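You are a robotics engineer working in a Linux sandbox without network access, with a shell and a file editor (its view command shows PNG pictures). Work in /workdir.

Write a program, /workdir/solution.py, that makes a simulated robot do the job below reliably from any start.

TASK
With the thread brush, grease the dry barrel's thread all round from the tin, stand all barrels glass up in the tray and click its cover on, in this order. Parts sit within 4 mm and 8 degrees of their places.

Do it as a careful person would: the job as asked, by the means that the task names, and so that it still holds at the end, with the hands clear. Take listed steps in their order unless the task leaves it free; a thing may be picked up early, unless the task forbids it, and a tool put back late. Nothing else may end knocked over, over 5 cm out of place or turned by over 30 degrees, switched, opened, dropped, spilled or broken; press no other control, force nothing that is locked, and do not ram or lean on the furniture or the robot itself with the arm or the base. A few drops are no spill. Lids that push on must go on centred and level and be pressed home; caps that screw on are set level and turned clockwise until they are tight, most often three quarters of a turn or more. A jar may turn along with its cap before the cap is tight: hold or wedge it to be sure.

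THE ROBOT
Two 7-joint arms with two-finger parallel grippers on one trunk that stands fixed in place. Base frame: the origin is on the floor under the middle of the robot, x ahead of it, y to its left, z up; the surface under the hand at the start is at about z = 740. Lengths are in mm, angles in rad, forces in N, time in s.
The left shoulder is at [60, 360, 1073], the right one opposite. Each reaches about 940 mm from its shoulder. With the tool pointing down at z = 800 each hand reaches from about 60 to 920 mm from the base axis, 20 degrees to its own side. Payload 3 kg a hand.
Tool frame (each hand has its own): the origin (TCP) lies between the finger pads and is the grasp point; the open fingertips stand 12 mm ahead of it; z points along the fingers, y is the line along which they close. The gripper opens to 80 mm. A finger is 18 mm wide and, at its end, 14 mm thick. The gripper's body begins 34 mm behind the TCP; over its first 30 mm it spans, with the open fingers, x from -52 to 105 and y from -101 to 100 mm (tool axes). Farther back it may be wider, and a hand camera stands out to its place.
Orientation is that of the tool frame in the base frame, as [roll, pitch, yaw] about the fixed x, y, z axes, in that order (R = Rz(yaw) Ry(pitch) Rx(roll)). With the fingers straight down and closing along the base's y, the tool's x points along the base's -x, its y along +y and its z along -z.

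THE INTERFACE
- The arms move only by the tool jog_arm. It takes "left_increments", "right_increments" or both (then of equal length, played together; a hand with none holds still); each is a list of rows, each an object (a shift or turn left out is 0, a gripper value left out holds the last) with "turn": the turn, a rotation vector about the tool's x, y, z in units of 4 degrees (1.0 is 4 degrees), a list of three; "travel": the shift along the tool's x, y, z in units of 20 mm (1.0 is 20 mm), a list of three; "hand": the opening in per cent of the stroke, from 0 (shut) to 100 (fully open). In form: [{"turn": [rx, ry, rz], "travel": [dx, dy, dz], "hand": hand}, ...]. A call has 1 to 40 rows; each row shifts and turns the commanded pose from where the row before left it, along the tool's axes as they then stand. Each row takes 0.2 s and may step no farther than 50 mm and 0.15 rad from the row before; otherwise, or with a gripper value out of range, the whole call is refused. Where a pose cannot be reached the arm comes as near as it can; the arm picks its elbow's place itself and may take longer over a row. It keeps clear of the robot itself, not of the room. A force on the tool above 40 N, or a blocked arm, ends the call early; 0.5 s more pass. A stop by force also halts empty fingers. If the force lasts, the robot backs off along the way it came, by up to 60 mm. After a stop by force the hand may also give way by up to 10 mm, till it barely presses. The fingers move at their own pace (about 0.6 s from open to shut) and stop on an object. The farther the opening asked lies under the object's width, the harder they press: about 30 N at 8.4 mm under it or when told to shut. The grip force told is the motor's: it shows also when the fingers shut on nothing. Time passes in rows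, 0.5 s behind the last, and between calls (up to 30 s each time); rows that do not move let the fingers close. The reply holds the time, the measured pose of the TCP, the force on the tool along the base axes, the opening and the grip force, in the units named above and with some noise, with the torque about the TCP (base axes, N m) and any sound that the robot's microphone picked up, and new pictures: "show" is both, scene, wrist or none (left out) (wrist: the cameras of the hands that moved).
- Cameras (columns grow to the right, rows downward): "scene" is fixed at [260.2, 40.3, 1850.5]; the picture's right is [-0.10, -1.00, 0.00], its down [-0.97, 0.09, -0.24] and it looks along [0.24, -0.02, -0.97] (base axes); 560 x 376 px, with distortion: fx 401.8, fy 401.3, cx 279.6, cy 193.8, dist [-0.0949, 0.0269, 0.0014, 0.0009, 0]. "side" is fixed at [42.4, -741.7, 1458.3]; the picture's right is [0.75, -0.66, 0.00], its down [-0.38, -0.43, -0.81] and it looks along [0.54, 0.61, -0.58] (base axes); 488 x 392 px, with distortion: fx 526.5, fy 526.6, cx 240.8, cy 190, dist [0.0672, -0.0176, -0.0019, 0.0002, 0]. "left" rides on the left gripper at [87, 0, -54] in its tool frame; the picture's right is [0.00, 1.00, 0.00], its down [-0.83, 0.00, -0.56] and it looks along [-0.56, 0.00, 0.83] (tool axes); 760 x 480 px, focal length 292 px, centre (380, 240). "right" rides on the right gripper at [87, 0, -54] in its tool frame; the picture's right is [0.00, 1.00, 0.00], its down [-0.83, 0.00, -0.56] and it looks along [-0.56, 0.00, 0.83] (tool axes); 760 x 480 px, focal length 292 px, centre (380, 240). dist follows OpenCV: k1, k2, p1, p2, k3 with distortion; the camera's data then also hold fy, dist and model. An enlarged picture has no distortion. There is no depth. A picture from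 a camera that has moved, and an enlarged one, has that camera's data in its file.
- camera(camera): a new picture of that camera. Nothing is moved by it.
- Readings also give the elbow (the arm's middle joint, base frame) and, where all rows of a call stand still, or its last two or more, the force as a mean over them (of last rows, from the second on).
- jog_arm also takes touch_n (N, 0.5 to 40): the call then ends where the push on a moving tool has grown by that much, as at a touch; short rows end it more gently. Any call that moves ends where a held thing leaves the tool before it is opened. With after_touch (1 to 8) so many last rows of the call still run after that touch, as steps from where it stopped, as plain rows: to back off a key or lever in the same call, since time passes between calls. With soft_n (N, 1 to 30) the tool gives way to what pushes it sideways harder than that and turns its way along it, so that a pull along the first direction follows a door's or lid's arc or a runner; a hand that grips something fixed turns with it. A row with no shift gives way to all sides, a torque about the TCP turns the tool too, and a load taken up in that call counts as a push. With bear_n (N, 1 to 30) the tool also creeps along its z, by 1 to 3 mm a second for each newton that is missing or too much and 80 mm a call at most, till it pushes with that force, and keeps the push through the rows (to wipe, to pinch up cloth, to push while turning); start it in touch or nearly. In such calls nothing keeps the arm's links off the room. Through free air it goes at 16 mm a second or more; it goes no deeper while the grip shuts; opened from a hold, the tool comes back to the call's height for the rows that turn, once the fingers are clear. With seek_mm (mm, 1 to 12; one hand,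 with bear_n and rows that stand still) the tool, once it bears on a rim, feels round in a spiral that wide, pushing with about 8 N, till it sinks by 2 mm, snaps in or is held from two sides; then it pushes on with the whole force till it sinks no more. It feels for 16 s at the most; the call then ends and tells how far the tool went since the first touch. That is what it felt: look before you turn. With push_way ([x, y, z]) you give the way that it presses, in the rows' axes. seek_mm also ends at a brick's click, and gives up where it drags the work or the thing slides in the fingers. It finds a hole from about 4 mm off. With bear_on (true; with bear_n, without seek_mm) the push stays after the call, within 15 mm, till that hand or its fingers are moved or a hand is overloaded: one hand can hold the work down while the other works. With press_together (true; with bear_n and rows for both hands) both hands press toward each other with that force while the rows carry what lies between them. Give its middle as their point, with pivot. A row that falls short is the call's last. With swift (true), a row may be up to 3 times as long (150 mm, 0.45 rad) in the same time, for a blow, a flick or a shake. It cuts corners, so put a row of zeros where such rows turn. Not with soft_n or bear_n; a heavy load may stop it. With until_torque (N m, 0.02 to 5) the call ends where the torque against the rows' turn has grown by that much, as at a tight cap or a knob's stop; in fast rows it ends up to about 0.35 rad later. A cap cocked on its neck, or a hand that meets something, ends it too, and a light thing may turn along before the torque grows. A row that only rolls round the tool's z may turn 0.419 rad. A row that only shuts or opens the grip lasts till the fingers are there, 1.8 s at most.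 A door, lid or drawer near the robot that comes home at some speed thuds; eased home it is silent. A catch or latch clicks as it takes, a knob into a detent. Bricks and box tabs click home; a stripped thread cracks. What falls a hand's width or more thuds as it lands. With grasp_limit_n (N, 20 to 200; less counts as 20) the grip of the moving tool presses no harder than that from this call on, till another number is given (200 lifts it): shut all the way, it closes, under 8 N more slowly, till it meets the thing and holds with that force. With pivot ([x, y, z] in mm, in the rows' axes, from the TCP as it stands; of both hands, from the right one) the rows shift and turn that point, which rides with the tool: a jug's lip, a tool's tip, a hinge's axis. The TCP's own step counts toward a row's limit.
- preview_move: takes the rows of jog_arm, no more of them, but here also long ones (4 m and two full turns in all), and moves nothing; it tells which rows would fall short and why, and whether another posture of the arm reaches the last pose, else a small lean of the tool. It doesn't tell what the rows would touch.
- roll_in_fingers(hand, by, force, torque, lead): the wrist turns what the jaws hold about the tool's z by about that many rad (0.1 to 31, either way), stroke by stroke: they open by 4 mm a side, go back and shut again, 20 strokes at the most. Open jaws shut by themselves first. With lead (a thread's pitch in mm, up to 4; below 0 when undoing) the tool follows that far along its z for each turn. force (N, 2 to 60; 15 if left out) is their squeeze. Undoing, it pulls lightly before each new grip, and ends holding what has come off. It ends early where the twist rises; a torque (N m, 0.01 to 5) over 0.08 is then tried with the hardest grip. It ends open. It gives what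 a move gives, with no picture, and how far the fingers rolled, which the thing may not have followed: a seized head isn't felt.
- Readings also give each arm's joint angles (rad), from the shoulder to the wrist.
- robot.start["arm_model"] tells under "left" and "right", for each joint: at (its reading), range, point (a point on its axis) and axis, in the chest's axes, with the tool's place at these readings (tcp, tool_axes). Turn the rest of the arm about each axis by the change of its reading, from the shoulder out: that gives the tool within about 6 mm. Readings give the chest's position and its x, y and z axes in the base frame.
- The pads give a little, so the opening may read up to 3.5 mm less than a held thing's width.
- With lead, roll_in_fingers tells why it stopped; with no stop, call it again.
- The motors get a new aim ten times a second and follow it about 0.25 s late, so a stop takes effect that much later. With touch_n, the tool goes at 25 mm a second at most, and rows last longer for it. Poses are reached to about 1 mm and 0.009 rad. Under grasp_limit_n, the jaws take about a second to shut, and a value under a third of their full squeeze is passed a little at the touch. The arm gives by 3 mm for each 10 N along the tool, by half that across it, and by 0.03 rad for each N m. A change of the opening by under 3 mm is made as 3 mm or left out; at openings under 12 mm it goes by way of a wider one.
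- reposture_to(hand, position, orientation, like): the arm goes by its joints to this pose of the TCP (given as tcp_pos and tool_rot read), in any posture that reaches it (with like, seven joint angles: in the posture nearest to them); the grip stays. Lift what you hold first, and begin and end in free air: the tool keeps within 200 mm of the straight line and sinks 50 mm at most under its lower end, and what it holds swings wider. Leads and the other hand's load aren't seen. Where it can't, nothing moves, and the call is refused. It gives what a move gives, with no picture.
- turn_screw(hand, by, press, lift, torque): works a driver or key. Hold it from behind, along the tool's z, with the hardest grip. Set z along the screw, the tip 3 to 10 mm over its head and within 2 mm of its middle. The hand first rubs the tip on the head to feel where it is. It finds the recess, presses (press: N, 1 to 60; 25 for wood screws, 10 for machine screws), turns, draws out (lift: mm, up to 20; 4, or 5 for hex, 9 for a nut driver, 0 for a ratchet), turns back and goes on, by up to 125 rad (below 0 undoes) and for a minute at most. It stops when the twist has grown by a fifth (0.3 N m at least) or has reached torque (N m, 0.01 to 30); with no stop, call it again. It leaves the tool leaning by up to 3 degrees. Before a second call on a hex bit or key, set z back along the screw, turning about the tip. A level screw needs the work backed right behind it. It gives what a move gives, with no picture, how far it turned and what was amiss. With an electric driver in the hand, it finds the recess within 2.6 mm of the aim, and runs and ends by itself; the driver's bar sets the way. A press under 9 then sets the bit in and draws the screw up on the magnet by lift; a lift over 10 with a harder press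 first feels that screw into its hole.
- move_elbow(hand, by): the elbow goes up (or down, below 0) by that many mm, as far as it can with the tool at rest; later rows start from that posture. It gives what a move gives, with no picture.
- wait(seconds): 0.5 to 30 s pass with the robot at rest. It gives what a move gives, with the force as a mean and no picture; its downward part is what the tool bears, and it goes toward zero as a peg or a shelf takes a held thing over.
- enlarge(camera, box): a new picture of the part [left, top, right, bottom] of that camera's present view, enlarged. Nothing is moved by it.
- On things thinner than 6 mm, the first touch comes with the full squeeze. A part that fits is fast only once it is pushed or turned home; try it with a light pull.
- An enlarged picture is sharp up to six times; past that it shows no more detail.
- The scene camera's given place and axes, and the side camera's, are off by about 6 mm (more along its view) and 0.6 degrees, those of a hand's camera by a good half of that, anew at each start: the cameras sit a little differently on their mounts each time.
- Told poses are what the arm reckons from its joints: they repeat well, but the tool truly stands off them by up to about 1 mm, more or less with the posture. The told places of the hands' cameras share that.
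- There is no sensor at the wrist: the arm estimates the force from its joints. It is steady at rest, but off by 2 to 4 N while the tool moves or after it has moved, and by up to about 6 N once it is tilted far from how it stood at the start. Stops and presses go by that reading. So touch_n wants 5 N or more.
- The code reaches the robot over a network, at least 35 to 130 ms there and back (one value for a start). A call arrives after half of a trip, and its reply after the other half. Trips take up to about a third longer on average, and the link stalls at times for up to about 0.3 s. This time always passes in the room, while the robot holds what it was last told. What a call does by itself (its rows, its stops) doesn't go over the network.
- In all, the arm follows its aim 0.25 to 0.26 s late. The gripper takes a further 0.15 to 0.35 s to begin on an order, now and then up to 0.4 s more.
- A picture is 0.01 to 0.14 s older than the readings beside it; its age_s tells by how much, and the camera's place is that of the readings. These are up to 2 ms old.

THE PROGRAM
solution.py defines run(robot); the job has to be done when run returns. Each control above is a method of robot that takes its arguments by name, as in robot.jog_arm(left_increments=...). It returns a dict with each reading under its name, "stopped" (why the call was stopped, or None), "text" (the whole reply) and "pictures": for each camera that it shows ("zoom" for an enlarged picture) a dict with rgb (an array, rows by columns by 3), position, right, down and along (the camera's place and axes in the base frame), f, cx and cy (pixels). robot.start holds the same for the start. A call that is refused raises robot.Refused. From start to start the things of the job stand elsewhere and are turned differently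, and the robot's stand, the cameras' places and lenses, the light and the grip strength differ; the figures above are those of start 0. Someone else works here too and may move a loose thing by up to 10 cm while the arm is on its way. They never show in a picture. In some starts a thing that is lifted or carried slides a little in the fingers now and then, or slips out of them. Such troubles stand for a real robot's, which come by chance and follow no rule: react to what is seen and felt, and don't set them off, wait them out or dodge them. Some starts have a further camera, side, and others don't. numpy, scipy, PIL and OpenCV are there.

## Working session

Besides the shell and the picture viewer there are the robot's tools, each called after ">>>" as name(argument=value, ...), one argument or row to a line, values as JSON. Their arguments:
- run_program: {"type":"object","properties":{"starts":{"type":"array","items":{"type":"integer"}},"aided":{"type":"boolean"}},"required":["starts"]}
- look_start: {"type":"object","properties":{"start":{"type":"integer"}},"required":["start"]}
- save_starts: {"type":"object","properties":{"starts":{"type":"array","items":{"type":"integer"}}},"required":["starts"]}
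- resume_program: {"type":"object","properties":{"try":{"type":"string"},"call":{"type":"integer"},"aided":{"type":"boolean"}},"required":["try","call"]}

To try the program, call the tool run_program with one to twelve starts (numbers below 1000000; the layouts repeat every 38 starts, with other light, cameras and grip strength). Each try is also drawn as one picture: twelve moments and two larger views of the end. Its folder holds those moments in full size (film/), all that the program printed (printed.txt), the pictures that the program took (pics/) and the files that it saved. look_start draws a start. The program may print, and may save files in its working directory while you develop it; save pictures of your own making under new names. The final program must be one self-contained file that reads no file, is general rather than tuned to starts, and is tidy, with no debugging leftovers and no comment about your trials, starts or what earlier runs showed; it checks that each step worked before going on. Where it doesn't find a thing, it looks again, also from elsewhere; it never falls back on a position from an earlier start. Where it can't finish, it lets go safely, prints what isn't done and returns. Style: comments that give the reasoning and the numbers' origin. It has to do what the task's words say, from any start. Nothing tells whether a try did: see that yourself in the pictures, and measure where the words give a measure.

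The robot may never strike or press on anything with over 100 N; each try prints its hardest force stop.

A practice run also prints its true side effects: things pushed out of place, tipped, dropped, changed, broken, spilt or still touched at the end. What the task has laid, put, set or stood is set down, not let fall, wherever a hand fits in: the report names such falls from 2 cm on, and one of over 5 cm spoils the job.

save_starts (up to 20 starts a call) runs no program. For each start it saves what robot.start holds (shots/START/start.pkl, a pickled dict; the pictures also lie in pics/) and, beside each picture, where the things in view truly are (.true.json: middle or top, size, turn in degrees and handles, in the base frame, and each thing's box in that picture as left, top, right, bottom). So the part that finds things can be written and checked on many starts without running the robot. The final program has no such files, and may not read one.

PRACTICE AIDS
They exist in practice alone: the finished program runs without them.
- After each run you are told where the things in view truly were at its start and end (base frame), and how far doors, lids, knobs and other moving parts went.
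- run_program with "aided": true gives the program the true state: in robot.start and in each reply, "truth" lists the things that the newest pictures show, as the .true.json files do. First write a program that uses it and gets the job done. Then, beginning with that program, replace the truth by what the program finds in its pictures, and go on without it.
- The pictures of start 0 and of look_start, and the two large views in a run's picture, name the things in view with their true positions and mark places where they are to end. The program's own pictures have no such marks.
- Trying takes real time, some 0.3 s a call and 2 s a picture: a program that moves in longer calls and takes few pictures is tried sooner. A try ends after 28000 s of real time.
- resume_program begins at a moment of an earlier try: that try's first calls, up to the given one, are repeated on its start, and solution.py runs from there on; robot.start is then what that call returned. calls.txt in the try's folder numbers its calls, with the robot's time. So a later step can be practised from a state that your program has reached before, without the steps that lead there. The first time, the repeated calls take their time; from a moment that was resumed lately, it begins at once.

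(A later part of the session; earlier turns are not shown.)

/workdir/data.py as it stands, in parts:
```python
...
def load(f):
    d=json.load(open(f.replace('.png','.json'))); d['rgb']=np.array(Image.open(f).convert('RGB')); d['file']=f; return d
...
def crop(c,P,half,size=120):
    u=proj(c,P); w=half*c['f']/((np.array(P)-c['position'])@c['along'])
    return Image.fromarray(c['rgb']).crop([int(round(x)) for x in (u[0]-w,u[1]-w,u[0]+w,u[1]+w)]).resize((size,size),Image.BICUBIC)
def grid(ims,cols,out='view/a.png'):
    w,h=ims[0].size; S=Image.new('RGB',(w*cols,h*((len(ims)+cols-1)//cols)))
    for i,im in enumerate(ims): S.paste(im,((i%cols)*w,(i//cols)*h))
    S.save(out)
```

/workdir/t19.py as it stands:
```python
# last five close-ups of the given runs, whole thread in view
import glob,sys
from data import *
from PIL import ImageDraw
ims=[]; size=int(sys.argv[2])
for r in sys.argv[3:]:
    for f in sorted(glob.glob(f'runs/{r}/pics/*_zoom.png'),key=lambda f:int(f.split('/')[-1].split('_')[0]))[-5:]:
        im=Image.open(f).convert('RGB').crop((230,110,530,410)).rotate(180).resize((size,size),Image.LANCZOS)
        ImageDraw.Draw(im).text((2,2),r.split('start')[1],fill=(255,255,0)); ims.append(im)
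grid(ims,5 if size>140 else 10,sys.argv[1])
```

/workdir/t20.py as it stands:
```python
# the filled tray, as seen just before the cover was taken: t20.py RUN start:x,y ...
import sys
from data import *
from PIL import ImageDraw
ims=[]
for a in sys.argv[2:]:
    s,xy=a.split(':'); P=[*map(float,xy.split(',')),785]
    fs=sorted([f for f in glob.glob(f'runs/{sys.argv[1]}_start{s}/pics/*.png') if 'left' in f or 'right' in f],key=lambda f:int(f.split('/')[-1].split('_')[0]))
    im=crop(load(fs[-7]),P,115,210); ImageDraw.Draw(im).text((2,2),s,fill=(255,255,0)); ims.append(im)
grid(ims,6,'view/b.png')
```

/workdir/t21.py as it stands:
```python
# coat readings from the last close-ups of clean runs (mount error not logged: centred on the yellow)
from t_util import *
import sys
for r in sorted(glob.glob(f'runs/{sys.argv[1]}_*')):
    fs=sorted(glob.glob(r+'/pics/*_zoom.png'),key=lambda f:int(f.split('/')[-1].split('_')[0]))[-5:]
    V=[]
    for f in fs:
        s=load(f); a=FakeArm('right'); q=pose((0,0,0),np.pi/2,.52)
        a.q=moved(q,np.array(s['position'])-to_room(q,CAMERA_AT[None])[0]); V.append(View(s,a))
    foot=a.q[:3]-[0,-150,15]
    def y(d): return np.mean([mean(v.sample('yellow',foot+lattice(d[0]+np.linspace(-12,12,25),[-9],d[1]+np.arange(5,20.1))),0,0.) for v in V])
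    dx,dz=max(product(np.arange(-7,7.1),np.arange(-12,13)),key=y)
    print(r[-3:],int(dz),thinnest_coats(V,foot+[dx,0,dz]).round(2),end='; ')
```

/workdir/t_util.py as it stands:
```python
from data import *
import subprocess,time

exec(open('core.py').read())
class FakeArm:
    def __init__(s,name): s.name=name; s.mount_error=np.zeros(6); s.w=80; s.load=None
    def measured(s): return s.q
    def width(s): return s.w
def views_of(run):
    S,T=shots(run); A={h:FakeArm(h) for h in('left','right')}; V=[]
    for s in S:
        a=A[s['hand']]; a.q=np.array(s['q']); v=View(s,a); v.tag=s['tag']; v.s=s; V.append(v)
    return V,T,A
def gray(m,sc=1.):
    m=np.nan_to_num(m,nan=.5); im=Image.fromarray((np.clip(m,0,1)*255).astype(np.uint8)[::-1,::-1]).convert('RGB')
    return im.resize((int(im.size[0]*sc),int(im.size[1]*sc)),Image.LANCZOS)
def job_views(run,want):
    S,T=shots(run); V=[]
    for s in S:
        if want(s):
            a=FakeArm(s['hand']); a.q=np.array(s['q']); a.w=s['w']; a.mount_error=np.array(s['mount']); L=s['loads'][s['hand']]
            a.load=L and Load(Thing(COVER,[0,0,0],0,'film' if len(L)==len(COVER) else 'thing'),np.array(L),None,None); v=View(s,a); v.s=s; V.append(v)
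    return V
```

>>> run_program(
  starts=[222,223,224,225,226,227,228,229,230,231,232,233],
)

```text
start 222: the program ran to its end; ended at 648 s after 327 calls; force stops 0; side effects: none; picture: runs/081_start222/film.png
truly, at the start (base frame, mm): thread brush middle [470.0, -95.0, 774.0], turned 90.0 degrees; dry barrel middle [571.0, -97.0, 770.0], turned 168.0 degrees; small blister tray middle [671.0, -55.0, 763.0], turned -93.0 degrees; finished barrel middle [550.0, 172.0, 770.0], turned 45.0 degrees; finished barrel middle [390.0, -13.0, 758.0], turned 134.0 degrees; finished barrel middle [697.0, -188.0, 770.0], turned 91.0 degrees; finished barrel middle [518.0, 100.0, 770.0], turned 116.0 degrees; finished barrel middle [665.0, 294.0, 770.0], turned 158.0 degrees; finished barrel middle [481.0, 225.0, 770.0], turned -146.0 degrees; finished barrel middle [585.0, 8.0, 770.0], turned -53.0 degrees; small clear cover middle [617.0, -371.0, 762.0], turned -164.0 degrees; lot hole plate middle [636.0, 198.0, 754.0], turned -95.0 degrees; grease tin middle [534.0, -182.0, 762.0], turned -95.0 degrees; tray leaflet middle [896.0, 40.0, 873.0], turned -85.0 degrees
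truly, at the end (base frame, mm): thread brush middle [471.0, -95.0, 774.0], turned 90.0 degrees; finished barrel middle [693.0, -124.0, 774.0], turned 56.0 degrees; small blister tray middle [674.0, -57.0, 763.0], turned -93.0 degrees; finished barrel middle [699.0, -35.0, 774.0], turned 114.0 degrees; finished barrel middle [647.0, -124.0, 774.0], turned 68.0 degrees; finished barrel middle [655.0, 11.0, 774.0], turned 66.0 degrees; finished barrel middle [650.0, -79.0, 774.0], turned 150.0 degrees; finished barrel middle [696.0, -80.0, 774.0], turned -177.0 degrees; finished barrel middle [651.0, -33.0, 774.0], turned -67.0 degrees; dry barrel middle [700.0, 10.0, 774.0], turned 175.0 degrees; small clear cover middle [674.0, -57.0, 790.0], turned -93.0 degrees; grease tin middle [534.0, -182.0, 762.0], turned -95.0 degrees
Starting over from a fresh look: a barrel is not where it was
The job is done.

start 223: the program ran to its end; ended at 695 s after 344 calls; force stops 0; side effects: none; picture: runs/081_start223/film.png
truly, at the start (base frame, mm): thread brush middle [470.0, -245.0, 774.0], turned 90.0 degrees; dry barrel middle [663.0, 116.0, 770.0], turned 1.0 degrees; small blister tray middle [674.0, -192.0, 763.0], turned 173.0 degrees; finished barrel middle [452.0, -68.0, 770.0], turned -19.0 degrees; finished barrel middle [521.0, -195.0, 770.0], turned -49.0 degrees; finished barrel middle [387.0, -171.0, 758.0], turned -55.0 degrees; finished barrel middle [683.0, -83.0, 770.0], turned 55.0 degrees; finished barrel middle [726.0, 98.0, 770.0], turned -101.0 degrees; finished barrel middle [479.0, 86.0, 770.0], turned 121.0 degrees; finished barrel middle [520.0, -70.0, 770.0], turned -125.0 degrees; small clear cover middle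 [767.0, -554.0, 762.0], turned -134.0 degrees; grease tin middle [616.0, -307.0, 762.0], turned -82.0 degrees; lot hole plate middle [625.0, 15.0, 754.0], turned -94.0 degrees
truly, at the end (base frame, mm): thread brush middle [470.0, -244.0, 774.0], turned 90.0 degrees; finished barrel middle [602.0, -196.0, 774.0], turned -103.0 degrees; small blister tray middle [673.0, -185.0, 763.0], turned 170.0 degrees; finished barrel middle [736.0, -220.0, 774.0], turned -36.0 degrees; finished barrel middle [692.0, -212.0, 774.0], turned -41.0 degrees; finished barrel middle [745.0, -175.0, 774.0], turned -46.0 degrees; finished barrel middle [647.0, -205.0, 774.0], turned 39.0 degrees; finished barrel middle [700.0, -167.0, 774.0], turned 62.0 degrees; finished barrel middle [654.0, -159.0, 774.0], turned -168.0 degrees; dry barrel middle [611.0, -152.0, 774.0], turned -24.0 degrees; small clear cover middle [673.0, -185.0, 790.0], turned 170.0 degrees; grease tin middle [616.0, -307.0, 762.0], turned -82.0 degrees
Starting over from a fresh look: the tray has been moved
The job is done.

start 224: the program ran to its end; ended at 665 s after 333 calls; force stops 0; side effects: none; picture: runs/081_start224/film.png
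truly, at the start (base frame, mm): thread brush middle [470.0, -45.0, 774.0], turned 90.0 degrees; dry barrel middle [423.0, -112.0, 770.0], turned -84.0 degrees; small blister tray middle [623.0, 32.0, 763.0], turned 95.0 degrees; finished barrel middle [462.0, 145.0, 770.0], turned -50.0 degrees; finished barrel middle [510.0, 112.0, 770.0], turned -109.0 degrees; finished barrel middle [723.0, 118.0, 770.0], turned -121.0 degrees; finished barrel middle [483.0, 239.0, 770.0], turned 151.0 degrees; finished barrel middle [534.0, 28.0, 770.0], turned 12.0 degrees; finished barrel middle [593.0, 334.0, 770.0], turned -68.0 degrees; finished barrel middle [673.0, -110.0, 770.0], turned -138.0 degrees; small clear cover middle [598.0, -336.0, 762.0], turned 43.0 degrees; grease tin middle [554.0, -139.0, 762.0], turned -88.0 degrees; lot hole plate middle [625.0, 215.0, 754.0], turned -94.0 degrees
truly, at the end (base frame, mm): thread brush middle [470.0, -44.0, 774.0], turned 90.0 degrees; finished barrel middle [597.0, 99.0, 774.0], turned -112.0 degrees; small blister tray middle [624.0, 33.0, 763.0], turned 95.0 degrees; finished barrel middle [652.0, -32.0, 774.0], turned -81.0 degrees; finished barrel middle [604.0, 10.0, 774.0], turned -152.0 degrees; finished barrel middle [644.0, 59.0, 774.0], turned 131.0 degrees; finished barrel middle [641.0, 103.0, 774.0], turned 48.0 degrees; finished barrel middle [608.0, -35.0, 774.0], turned -71.0 degrees; finished barrel middle [601.0, 54.0, 774.0], turned -87.0 degrees; dry barrel middle [649.0, 13.0, 774.0], turned -129.0 degrees; small clear cover middle [624.0, 33.0, 790.0], turned 95.0 degrees; lot hole plate middle [625.0, 215.0, 754.0], turned -94.0 degrees
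Starting over from a fresh look: a barrel is not where it was
The job is done.

start 225: the program ran to its end; ended at 1353 s after 647 calls; force stops 0; side effects: none; picture: runs/081_start225/film.png
truly, at the start (base frame, mm): thread brush middle [520.0, -195.0, 774.0], turned 90.0 degrees; dry barrel middle [589.0, -275.0, 770.0], turned 173.0 degrees; small blister tray middle [771.0, -119.0, 763.0], turned -92.0 degrees; finished barrel middle [666.0, 163.0, 770.0], turned 139.0 degrees; finished barrel middle [631.0, -30.0, 770.0], turned 78.0 degrees; finished barrel middle [515.0, 57.0, 770.0], turned -106.0 degrees; finished barrel middle [835.0, 83.0, 752.0], turned 92.0 degrees; finished barrel middle [633.0, -175.0, 770.0], turned -177.0 degrees; finished barrel middle [746.0, 163.0, 770.0], turned -138.0 degrees; finished barrel middle [797.0, 177.0, 770.0], turned -14.0 degrees; small clear cover middle [741.0, -489.0, 762.0], turned 155.0 degrees; lot hole plate middle [675.0, 65.0, 754.0], turned -94.0 degrees; grease tin middle [673.0, -267.0, 762.0], turned -84.0 degrees
truly, at the end (base frame, mm): thread brush middle [520.0, -193.0, 774.0], turned 90.0 degrees; finished barrel middle [791.0, -189.0, 774.0], turned -94.0 degrees; small blister tray middle [770.0, -119.0, 763.0], turned -92.0 degrees; finished barrel middle [749.0, -50.0, 774.0], turned 100.0 degrees; finished barrel middle [795.0, -98.0, 774.0], turned 76.0 degrees; finished barrel middle [746.0, -186.0, 774.0], turned 62.0 degrees; finished barrel middle [792.0, -141.0, 774.0], turned -171.0 degrees; finished barrel middle [748.0, -95.0, 774.0], turned 137.0 degrees; finished barrel middle [749.0, -141.0, 774.0], turned -7.0 degrees; dry barrel middle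 [794.0, -53.0, 774.0], turned -128.0 degrees; small clear cover middle [770.0, -119.0, 790.0], turned -92.0 degrees; grease tin middle [673.0, -267.0, 762.0], turned -84.0 degrees
Starting over from a fresh look: the left arm did not get there (stopped in row 10 (left hand): the held thing left the tool; the commanded pose is now the measured one)
Starting over from a fresh look: the right arm did not get there (stopped in row 9 (left hand): the held thing left the tool; the commanded pose is now the measured one)
Starting over from a fresh look: the left arm did not get there (stopped in row 11 (left hand): the held thing left the tool; the commanded pose is now the measured one)
Starting over from a fresh look: the right arm did not get there (stopped in row 5 (right hand): the held thing left the tool; the commanded pose is now the measured one)
Starting over from a fresh look: the right arm did not get there (stopped in row 9 (right hand): the held thing left the tool; the commanded pose is now the measured one)
The job is done.

start 226: the program ran to its end; ended at 2476 s after 1160 calls; force stops 0; side effects: none; picture: runs/081_start226/film.png
truly, at the start (base frame, mm): thread brush middle [420.0, -95.0, 774.0], turned 90.0 degrees; dry barrel middle [472.0, -45.0, 770.0], turned 160.0 degrees; small blister tray middle [566.0, -9.0, 763.0], turned -94.0 degrees; finished barrel middle [374.0, -132.0, 770.0], turned -6.0 degrees; finished barrel middle [457.0, 39.0, 770.0], turned -43.0 degrees; finished barrel middle [673.0, 60.0, 770.0], turned 27.0 degrees; finished barrel middle [681.0, 263.0, 770.0], turned 65.0 degrees; finished barrel middle [386.0, 58.0, 770.0], turned -17.0 degrees; finished barrel middle [432.0, 142.0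, 770.0], turned 113.0 degrees; finished barrel middle [676.0, -134.0, 770.0], turned 14.0 degrees; small clear cover middle [586.0, -430.0, 762.0], turned 130.0 degrees; grease tin middle [483.0, -187.0, 762.0], turned -108.0 degrees; lot hole plate middle [575.0, 165.0, 754.0], turned -94.0 degrees; tray leaflet middle [848.0, 44.0, 873.0], turned -91.0 degrees; sealed finger cot pack middle [925.0, -430.0, 775.0], turned -97.0 degrees
truly, at the end (base frame, mm): thread brush middle [419.0, -95.0, 774.0], turned 91.0 degrees; dry barrel middle [590.0, 10.0, 774.0], turned -39.0 degrees; small blister tray middle [566.0, -9.0, 763.0], turned -94.0 degrees; finished barrel middle [588.0, -34.0, 774.0], turned -45.0 degrees; finished barrel middle [544.0, 14.0, 774.0], turned -94.0 degrees; finished barrel middle [541.0, -32.0, 774.0], turned 37.0 degrees; finished barrel middle [740.0, 144.0, 752.0], turned 170.0 degrees; finished barrel middle [593.0, 58.0, 774.0], turned -31.0 degrees; finished barrel middle [585.0, -78.0, 774.0], turned 89.0 degrees; finished barrel middle [547.0, 58.0, 774.0], turned 5.0 degrees; small clear cover middle [586.0, -430.0, 762.0], turned 130.0 degrees; grease tin middle [484.0, -185.0, 762.0], turned -108.0 degrees
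hand): the held thing left the tool; the commanded pose is now the measured one)
Starting over from a fresh look: a barrel is not where it was
Starting over from a fresh look: the left arm did not get there (stopped in row 10 (left hand): the held thing left the tool; the commanded pose is now the measured one)
Starting over from a fresh look: the left arm did not get there (stopped in row 11 (left hand): the held thing left the tool; the commanded pose is now the measured one)
Starting over from a fresh look: the left arm did not get there (stopped in row 3 (left hand): the held thing left the tool; the commanded pose is now the measured one)
Starting over from a fresh look: the right arm did not get there (stopped in row 5 (right hand): the held thing left the tool; the commanded pose is now the measured one)
Starting over from a fresh look: the right arm did not get there (stopped in row 5 (right hand): the held thing left the tool; the commanded pose is now the measured one)
Starting over from a fresh look: the left arm did not get there (stopped in row 10 (left hand): the held thing left the tool; the commanded pose is now the measured one)
Starting over from a fresh look: the left arm did not get there (stopped in row 10 (left hand): the held thing left the tool; the commanded pose is now the measured one)
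Starting over from a fresh look: the right arm did not get there (stopped in row 5 (right hand): the held thing left the tool; the commanded pose is now the measured one)
Starting over from a fresh look: the left arm did not get there (stopped in row 7 (left hand): the held thing left the tool; the commanded pose is now the measured one)
Starting over from a fresh look: no way to reach it
Starting over from a fresh look: no way to reach it
Starting over from a fresh look: the tray is not to be seen
Starting over from a fresh look: no way to reach it
Starting over from a fresh look: no way to reach it
Starting over from a fresh look: the tray is not to be seen
Starting over from a fresh look: no way to reach it
Starting over from a fresh look: no way to reach it
Starting over from a fresh look: no way to reach it
Starting over from a fresh look: no way to reach it
Starting over from a fresh look: the tray is not to be seen
Starting over from a fresh look: the tray is not to be seen
Starting over from a fresh look: no way to reach it
Starting over from a fresh look: no way to reach it
Not done: standing all barrels in the tray, clicking the cover on

start 227: the program ran to its end; ended at 1985 s after 930 calls; force stops 0; side effects: none; picture: runs/081_start227/film.png
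truly, at the start (base frame, mm): thread brush middle [420.0, -45.0, 774.0], turned 90.0 degrees; dry barrel middle [377.0, -109.0, 770.0], turned -41.0 degrees; small blister tray middle [590.0, 5.0, 763.0], turned -90.0 degrees; finished barrel middle [468.0, 83.0, 770.0], turned 92.0 degrees; finished barrel middle [388.0, 183.0, 770.0], turned 136.0 degrees; finished barrel middle [482.0, -12.0, 770.0], turned -125.0 degrees; finished barrel middle [473.0, 131.0, 770.0], turned 40.0 degrees; finished barrel middle [612.0, -142.0, 770.0], turned 52.0 degrees; finished barrel middle [613.0, 326.0, 770.0], turned -123.0 degrees; finished barrel middle [443.0, 306.0, 770.0], turned 11.0 degrees; small clear cover middle [673.0, -341.0, 762.0], turned 123.0 degrees; grease tin middle [496.0, -140.0, 762.0], turned -86.0 degrees; lot hole plate middle [575.0, 215.0, 754.0], turned -94.0 degrees
truly, at the end (base frame, mm): thread brush middle [421.0, -42.0, 774.0], turned 90.0 degrees; finished barrel middle [613.0, -62.0, 774.0], turned -19.0 degrees; small blister tray middle [590.0, 5.0, 763.0], turned -90.0 degrees; finished barrel middle [612.0, 73.0, 774.0], turned 82.0 degrees; finished barrel middle [612.0, 28.0, 774.0], turned 112.0 degrees; finished barrel middle [570.0, 28.0, 774.0], turned -95.0 degrees; finished barrel middle [567.0, -15.0, 774.0], turned -11.0 degrees; finished barrel middle [567.0, -61.0, 774.0], turned 46.0 degrees; finished barrel middle [568.0, 73.0, 774.0], turned -134.0 degrees; dry barrel middle [613.0, -17.0, 774.0], turned -7.0 degrees; small clear cover middle [590.0, 5.0, 790.0], turned -90.0 degrees; lot hole plate middle [575.0, 215.0, 754.0], turned -94.0 degrees; grease tin middle [496.0, -140.0, 762.0], turned -86.0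 degrees
Starting over from a fresh look: the left arm did not get there (stopped in row 10 (left hand): the held thing left the tool; the commanded pose is now the measured one)
Starting over from a fresh look: the left arm did not get there (stopped in row 5 (left hand): the held thing left the tool; the commanded pose is now the measured one)
Starting over from a fresh look: the left arm did not get there (stopped in row 8 (left hand): the held thing left the tool; the commanded pose is now the measured one)
Starting over from a fresh look: the right arm did not get there (stopped in row 2 (right hand): the held thing left the tool; the commanded pose is now the measured one)
Starting over from a fresh look: the right arm did not get there (stopped in row 6 (right hand): the held thing left the tool; the commanded pose is now the measured one)
Starting over from a fresh look: the left arm did not get there (stopped in row 4 (left hand): the held thing left the tool; the commanded pose is now the measured one)
Starting over from a fresh look: the left arm did not get there (stopped in row 13 (left hand): the held thing left the tool; the commanded pose is now the measured one)
Starting over from a fresh look: the left arm did not get there (stopped in row 10 (left hand): the held thing left the tool; the commanded pose is now the measured one)
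Starting over from a fresh look: the left arm did not get there (stopped in row 10 (left hand): the held thing left the tool; the commanded pose is now the measured one)
Starting over from a fresh look: the left arm did not get there (stopped in row 5 (left hand): the held thing left the tool; the commanded pose is now the measured one)
Starting over from a fresh look: a barrel is not where it was
Starting over from a fresh look: the left arm did not get there (stopped in row 16 (left hand): the held thing left the tool; the commanded pose is now the measured one)
The job is done.

start 228: the program ran to its end; ended at 892 s after 440 calls; force stops 0; side effects: none; picture: runs/081_start228/film.png
truly, at the start (base frame, mm): thread brush middle [420.0, -95.0, 774.0], turned 90.0 degrees; dry barrel middle [692.0, -39.0, 770.0], turned -128.0 degrees; small blister tray middle [590.0, -45.0, 763.0], turned -90.0 degrees; finished barrel middle [427.0, 76.0, 770.0], turned 19.0 degrees; finished barrel middle [493.0, 280.0, 770.0], turned -170.0 degrees; finished barrel middle [499.0, 26.0, 770.0], turned -10.0 degrees; finished barrel middle [677.0, 278.0, 770.0], turned -40.0 degrees; finished barrel middle [476.0, -104.0, 770.0], turned -99.0 degrees; finished barrel middle [708.0, 184.0, 770.0], turned -34.0 degrees; finished barrel middle [586.0, 253.0, 770.0], turned -30.0 degrees; small clear cover middle [575.0, -422.0, 762.0], turned 80.0 degrees; grease tin middle [517.0, -193.0, 762.0], turned -81.0 degrees; lot hole plate middle [575.0, 165.0, 754.0], turned -94.0 degrees; tray leaflet middle [860.0, 80.0, 873.0], turned -96.0 degrees
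truly, at the end (base frame, mm): thread brush middle [421.0, -94.0, 774.0], turned 90.0 degrees; finished barrel middle [615.0, -113.0, 774.0], turned -58.0 degrees; small blister tray middle [591.0, -45.0, 763.0], turned -90.0 degrees; finished barrel middle [613.0, -22.0, 774.0], turned 1.0 degrees; finished barrel middle [615.0, -66.0, 774.0], turned 142.0 degrees; finished barrel middle [567.0, -22.0, 774.0], turned -11.0 degrees; finished barrel middle [570.0, 23.0, 774.0], turned -43.0 degrees; finished barrel middle [614.0, 23.0, 774.0], turned -79.0 degrees; finished barrel middle [569.0, -67.0, 774.0], turned -37.0 degrees; dry barrel middle [568.0, -113.0, 774.0], turned -95.0 degrees; small clear cover middle [591.0, -45.0, 790.0], turned 90.0 degrees; grease tin middle [517.0, -193.0, 762.0], turned -81.0 degrees
Starting over from a fresh look: the brush has turned in the fingers
Starting over from a fresh look: the left arm did not get there (stopped in row 8 (left hand): the held thing left the tool; the commanded pose is now the measured one)
The job is done.

start 229: the program ran to its end; ended at 643 s after 331 calls; force stops 0; side effects: none; picture: runs/081_start229/film.png
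truly, at the start (base frame, mm): thread brush middle [570.0, -195.0, 774.0], turned 90.0 degrees; dry barrel middle [508.0, -169.0, 770.0], turned 128.0 degrees; small blister tray middle [793.0, -234.0, 763.0], turned -89.0 degrees; finished barrel middle [667.0, -81.0, 770.0], turned 109.0 degrees; finished barrel middle [577.0, -9.0, 770.0], turned -152.0 degrees; finished barrel middle [770.0, 167.0, 770.0], turned -98.0 degrees; finished barrel middle [787.0, -88.0, 770.0], turned -14.0 degrees; finished barrel middle [561.0, 47.0, 770.0], turned -52.0 degrees; finished barrel middle [816.0, 125.0, 770.0], turned -46.0 degrees; finished barrel middle [736.0, -60.0, 770.0], turned -74.0 degrees; small clear cover middle [734.0, -535.0, 762.0], turned 94.0 degrees; lot hole plate middle [725.0, 65.0, 754.0], turned -94.0 degrees; grease tin middle [654.0, -207.0, 762.0], turned -96.0 degrees
truly, at the end (base frame, mm): thread brush middle [569.0, -196.0, 774.0], turned 90.0 degrees; finished barrel middle [818.0, -301.0, 774.0], turned 111.0 degrees; small blister tray middle [794.0, -234.0, 763.0], turned -89.0 degrees; finished barrel middle [818.0, -257.0, 774.0], turned -154.0 degrees; finished barrel middle [772.0, -258.0, 774.0], turned -156.0 degrees; finished barrel middle [772.0, -213.0, 774.0], turned -15.0 degrees; finished barrel middle [817.0, -167.0, 774.0], turned -62.0 degrees; finished barrel middle [772.0, -304.0, 774.0], turned -105.0 degrees; finished barrel middle [770.0, -167.0, 774.0], turned -61.0 degrees; dry barrel middle [817.0, -212.0, 774.0], turned 125.0 degrees; small clear cover middle [794.0, -234.0, 790.0], turned 91.0 degrees
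The job is done.

start 230: the program ran to its end; ended at 722 s after 372 calls; force stops 0; side effects: none; picture: runs/081_start230/film.png
truly, at the start (base frame, mm): thread brush middle [520.0, -95.0, 774.0], turned 90.0 degrees; dry barrel middle [738.0, 274.0, 770.0], turned 45.0 degrees; small blister tray middle [680.0, -12.0, 763.0], turned 90.0 degrees; finished barrel middle [526.0, 41.0, 770.0], turned 21.0 degrees; finished barrel middle [599.0, 70.0, 770.0], turned 144.0 degrees; finished barrel middle [552.0, 234.0, 770.0], turned -85.0 degrees; finished barrel middle [658.0, 253.0, 770.0], turned 98.0 degrees; finished barrel middle [588.0, 20.0, 770.0], turned -8.0 degrees; finished barrel middle [777.0, 45.0, 770.0], turned 16.0 degrees; finished barrel middle [770.0, -182.0, 770.0], turned -95.0 degrees; small clear cover middle [589.0, -409.0, 762.0], turned 107.0 degrees; grease tin middle [640.0, -167.0, 762.0], turned -106.0 degrees; lot hole plate middle [675.0, 165.0, 754.0], turned -94.0 degrees
truly, at the end (base frame, mm): thread brush middle [520.0, -95.0, 774.0], turned 90.0 degrees; finished barrel middle [658.0, 55.0, 774.0], turned -97.0 degrees; small blister tray middle [679.0, -12.0, 763.0], turned 90.0 degrees; finished barrel middle [703.0, -34.0, 774.0], turned 3.0 degrees; finished barrel middle [656.0, 10.0, 774.0], turned 134.0 degrees; finished barrel middle [702.0, 56.0, 774.0], turned -104.0 degrees; finished barrel middle [656.0, -35.0, 774.0], turned 98.0 degrees; finished barrel middle [702.0, -80.0, 774.0], turned 17.0 degrees; finished barrel middle [657.0, -79.0, 774.0], turned 11.0 degrees; dry barrel middle [702.0, 11.0, 774.0], turned -68.0 degrees; small clear cover middle [679.0, -12.0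, 790.0], turned 90.0 degrees
Starting over from a fresh look: the left arm did not get there (stopped in row 11 (left hand): the held thing left the tool; the commanded pose is now the measured one)
The job is done.

start 231: the program ran to its end; ended at 2108 s after 1023 calls; force stops 0; side effects: none; picture: runs/081_start231/film.png
truly, at the start (base frame, mm): thread brush middle [470.0, -195.0, 774.0], turned 90.0 degrees; dry barrel middle [483.0, 95.0, 770.0], turned -93.0 degrees; small blister tray middle [672.0, -175.0, 763.0], turned -84.0 degrees; finished barrel middle [554.0, -52.0, 770.0], turned -15.0 degrees; finished barrel middle [480.0, -52.0, 770.0], turned 106.0 degrees; finished barrel middle [519.0, -150.0, 770.0], turned 170.0 degrees; finished barrel middle [660.0, -20.0, 770.0], turned 137.0 degrees; finished barrel middle [428.0, -131.0, 770.0], turned -91.0 degrees; finished barrel middle [569.0, -105.0, 770.0], turned -1.0 degrees; finished barrel middle [702.0, 168.0, 770.0], turned -26.0 degrees; small clear cover middle [577.0, -460.0, 762.0], turned -161.0 degrees; grease tin middle [554.0, -241.0, 762.0], turned -104.0 degrees; lot hole plate middle [625.0, 65.0, 754.0], turned -94.0 degrees
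truly, at the end (base frame, mm): thread brush middle [471.0, -193.0, 774.0], turned 90.0 degrees; finished barrel middle [703.0, -241.0, 774.0], turned -144.0 degrees; small blister tray middle [674.0, -176.0, 763.0], turned -84.0 degrees; finished barrel middle [645.0, -109.0, 774.0], turned -38.0 degrees; finished barrel middle [700.0, -195.0, 774.0], turned 106.0 degrees; finished barrel middle [650.0, -155.0, 774.0], turned 127.0 degrees; finished barrel middle [694.0, -152.0, 774.0], turned -37.0 degrees; finished barrel middle [655.0, -201.0, 774.0], turned -13.0 degrees; finished barrel middle [659.0, -245.0, 774.0], turned 64.0 degrees; dry barrel middle [689.0, -105.0, 774.0], turned 104.0 degrees; small clear cover middle [674.0, -176.0, 790.0], turned -84.0 degrees; grease tin middle [554.0, -241.0, 762.0], turned -104.0 degrees
Starting over from a fresh look: the right arm did not get there (stopped in row 9 (right hand): the held thing left the tool; the commanded pose is now the measured one)
Starting over from a fresh look: the left arm did not get there (stopped in row 8 (left hand): the held thing left the tool; the commanded pose is now the measured one)
Starting over from a fresh look: the brush does not touch the thread
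Starting over from a fresh look: the right arm did not get there (stopped in row 6 (left hand): the held thing left the tool; the commanded pose is now the measured one)
Starting over from a fresh look: the thread is not greased all round
Starting over from a fresh look: the left arm did not get there (stopped in row 6 (left hand): the held thing left the tool; the commanded pose is now the measured one)
Starting over from a fresh look: the brush has turned in the fingers
Starting over from a fresh look: the thread is not greased all round
Starting over from a fresh look: the left arm did not get there (stopped in row 3 (left hand): the held thing left the tool; the commanded pose is now the measured one)
The job is done.

start 232: the program ran to its end; ended at 652 s after 322 calls; force stops 0; side effects: none; picture: runs/081_start232/film.png
truly, at the start (base frame, mm): thread brush middle [470.0, -245.0, 774.0], turned 90.0 degrees; dry barrel middle [447.0, -48.0, 770.0], turned 58.0 degrees; small blister tray middle [631.0, -184.0, 763.0], turned 65.0 degrees; finished barrel middle [442.0, 9.0, 770.0], turned 70.0 degrees; finished barrel middle [504.0, -95.0, 770.0], turned -116.0 degrees; finished barrel middle [718.0, 78.0, 770.0], turned -109.0 degrees; finished barrel middle [758.0, -233.0, 770.0], turned -131.0 degrees; finished barrel middle [589.0, 184.0, 752.0], turned -177.0 degrees; finished barrel middle [509.0, -22.0, 770.0], turned -67.0 degrees; finished barrel middle [663.0, 117.0, 770.0], turned 170.0 degrees; small clear cover middle [509.0, -467.0, 762.0], turned -8.0 degrees; grease tin middle [590.0, -347.0, 762.0], turned -93.0 degrees; lot hole plate middle [625.0, 15.0, 754.0], turned -94.0 degrees
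truly, at the end (base frame, mm): thread brush middle [471.0, -245.0, 774.0], turned 90.0 degrees; dry barrel middle [640.0, -114.0, 774.0], turned 65.0 degrees; small blister tray middle [632.0, -185.0, 763.0], turned 65.0 degrees; finished barrel middle [683.0, -134.0, 774.0], turned 1.0 degrees; finished barrel middle [662.0, -175.0, 774.0], turned -129.0 degrees; finished barrel middle [624.0, -257.0, 774.0], turned -80.0 degrees; finished barrel middle [603.0, -196.0, 774.0], turned -150.0 degrees; finished barrel middle [584.0, -237.0, 774.0], turned 106.0 degrees; finished barrel middle [644.0, -214.0, 774.0], turned -90.0 degrees; finished barrel middle [623.0, -155.0, 774.0], turned 122.0 degrees; small clear cover middle [632.0, -185.0, 790.0], turned 65.0 degrees; grease tin middle [590.0, -347.0, 762.0], turned -93.0 degrees
The job is done.

start 233: the program ran to its end; ended at 670 s after 344 calls; force stops 0; side effects: none; picture: runs/081_start233/film.png
truly, at the start (base frame, mm): thread brush middle [570.0, -45.0, 774.0], turned 90.0 degrees; dry barrel middle [586.0, 93.0, 770.0], turned -168.0 degrees; small blister tray middle [735.0, 59.0, 763.0], turned 30.0 degrees; finished barrel middle [816.0, 310.0, 770.0], turned -120.0 degrees; finished barrel middle [547.0, 281.0, 770.0], turned 54.0 degrees; finished barrel middle [545.0, 192.0, 770.0], turned 39.0 degrees; finished barrel middle [891.0, 194.0, 752.0], turned -90.0 degrees; finished barrel middle [582.0, 142.0, 770.0], turned 40.0 degrees; finished barrel middle [710.0, 304.0, 770.0], turned -87.0 degrees; finished barrel middle [800.0, -118.0, 770.0], turned -75.0 degrees; small clear cover middle [855.0, -300.0, 762.0], turned -7.0 degrees; lot hole plate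 middle [725.0, 215.0, 754.0], turned -94.0 degrees
truly, at the end (base frame, mm): thread brush middle [571.0, -45.0, 774.0], turned 90.0 degrees; finished barrel middle [783.0, 111.0, 774.0], turned 135.0 degrees; small blister tray middle [735.0, 58.0, 763.0], turned 30.0 degrees; finished barrel middle [705.0, 67.0, 774.0], turned -103.0 degrees; finished barrel middle [806.0, 72.0, 774.0], turned -83.0 degrees; finished barrel middle [666.0, 45.0, 774.0], turned 101.0 degrees; finished barrel middle [727.0, 29.0, 774.0], turned 19.0 degrees; finished barrel middle [743.0, 89.0, 774.0], turned -67.0 degrees; finished barrel middle [688.0, 6.0, 774.0], turned -70.0 degrees; dry barrel middle [765.0, 50.0, 774.0], turned -151.0 degrees; small clear cover middle [735.0, 58.0, 790.0], turned 30.0 degrees
The job is done.
```

```bash
cd /workdir && cp solution.py /tmp/solution_081.py && cp -r src /tmp/src_081
for d in runs/081_*; do echo -n "${d:14} slips $(grep -c "left the tool" $d/printed.txt) restarts $(grep -c "Starting over" $d/printed.txt); "; done; echo; python3 - <<'E'
from data import *
fs=sorted([f for f in glob.glob('runs/081_start226/pics/*.png') if 'left' in f or 'right' in f],key=lambda f:int(f.split('/')[-1].split('_')[0]))
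print([f.split('/')[-1] for f in fs[-8:]], len(fs))
ims=[crop(load(f),[720,140,752],130,300) for f in fs[-8:-1]][1:]
grid(ims,3)
E
grep -c . runs/081_start226/calls.txt; awk '$4=="preview_move"{print $1}' runs/081_start226/calls.txt | tail -12 | tr '\n' ' '
```

```text
222 slips 0 restarts 1; 223 slips 0 restarts 1; 224 slips 0 restarts 1; 225 slips 5 restarts 5; 226 slips 11 restarts 26; 227 slips 11 restarts 12; 228 slips 1 restarts 2; 229 slips 0 restarts 0; 230 slips 1 restarts 1; 231 slips 5 restarts 9; 232 slips 0 restarts 0; 233 slips 0 restarts 0; 
['1211_left.png', '1213_left.png', '1215_left.png', '1217_left.png', '1220_right.png', '1222_right.png', '1224_right.png', '1226_right.png'] 292
1160
545 628 659 749 757 774 788 802 833 849 865 881 
```

View /workdir/view/a.png

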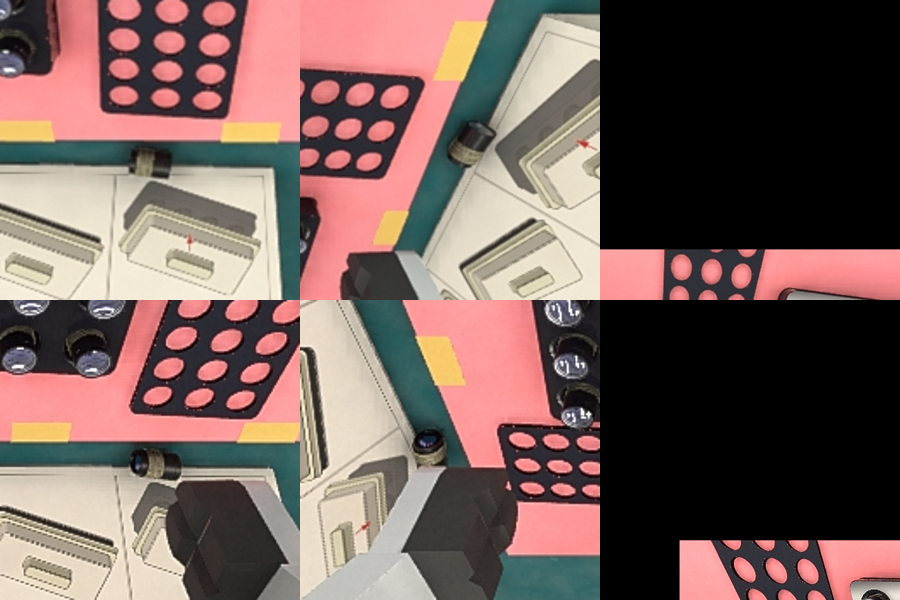

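```bash
cd /workdir && md5sum solution.py && wc -l solution.py src/*.py && python3 t21.py 081 && python3 t19.py view/a.png 130 081_start222 081_start223 081_start224 081_start225 081_start227 081_start228 && python3 t20.py 081 222:674,-57 223:673,-185 224:624,33 225:770,-119 227:590,5 228:591,-45 229:794,-234 230:679,-12 231:674,-176 232:632,-185 233:735,58
```

```text
8cd3650e5bbf1417b9ad5145d531471e  solution.py
  1726 solution.py
    48 src/10_head.py
   198 src/20_arm.py
    82 src/30_shapes.py
   103 src/40_view.py
   501 src/50_find.py
   233 src/60_scene.py
   559 src/70_job.py
    14 src/dev_b.py
    28 src/dev_c1.py
    18 src/dev_c2.py
     5 src/dev_c3.py
    44 src/dev_collect.py
    10 src/dev_cov.py
     7 src/dev_cov2.py
    33 src/dev_drop.py
    16 src/dev_drop2.py
    21 src/dev_e.py
    17 src/dev_g.py
    59 src/dev_log.py
    18 src/dev_s.py
     9 src/dev_s2.py
    36 src/dev_t.py
    65 src/dev_tmp.py
     9 src/dev_u.py
     5 src/dev_w.py
  3864 total
222 2 [0.88 0.85]; 223 1 [0.9  0.88]; 224 2 [0.89 0.86]; 225 4 [0.89 0.88]; 226 3 [0.88 0.87]; 227 9 [0.89 0.9 ]; 228 0 [0.9  0.84]; 229 -2 [0.91 0.89]; 230 -1 [0.89 0.89]; 231 1 [0.79 0.92]; 232 4 [0.86 0.86]; 233 2 [0.92 0.86]; 
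```

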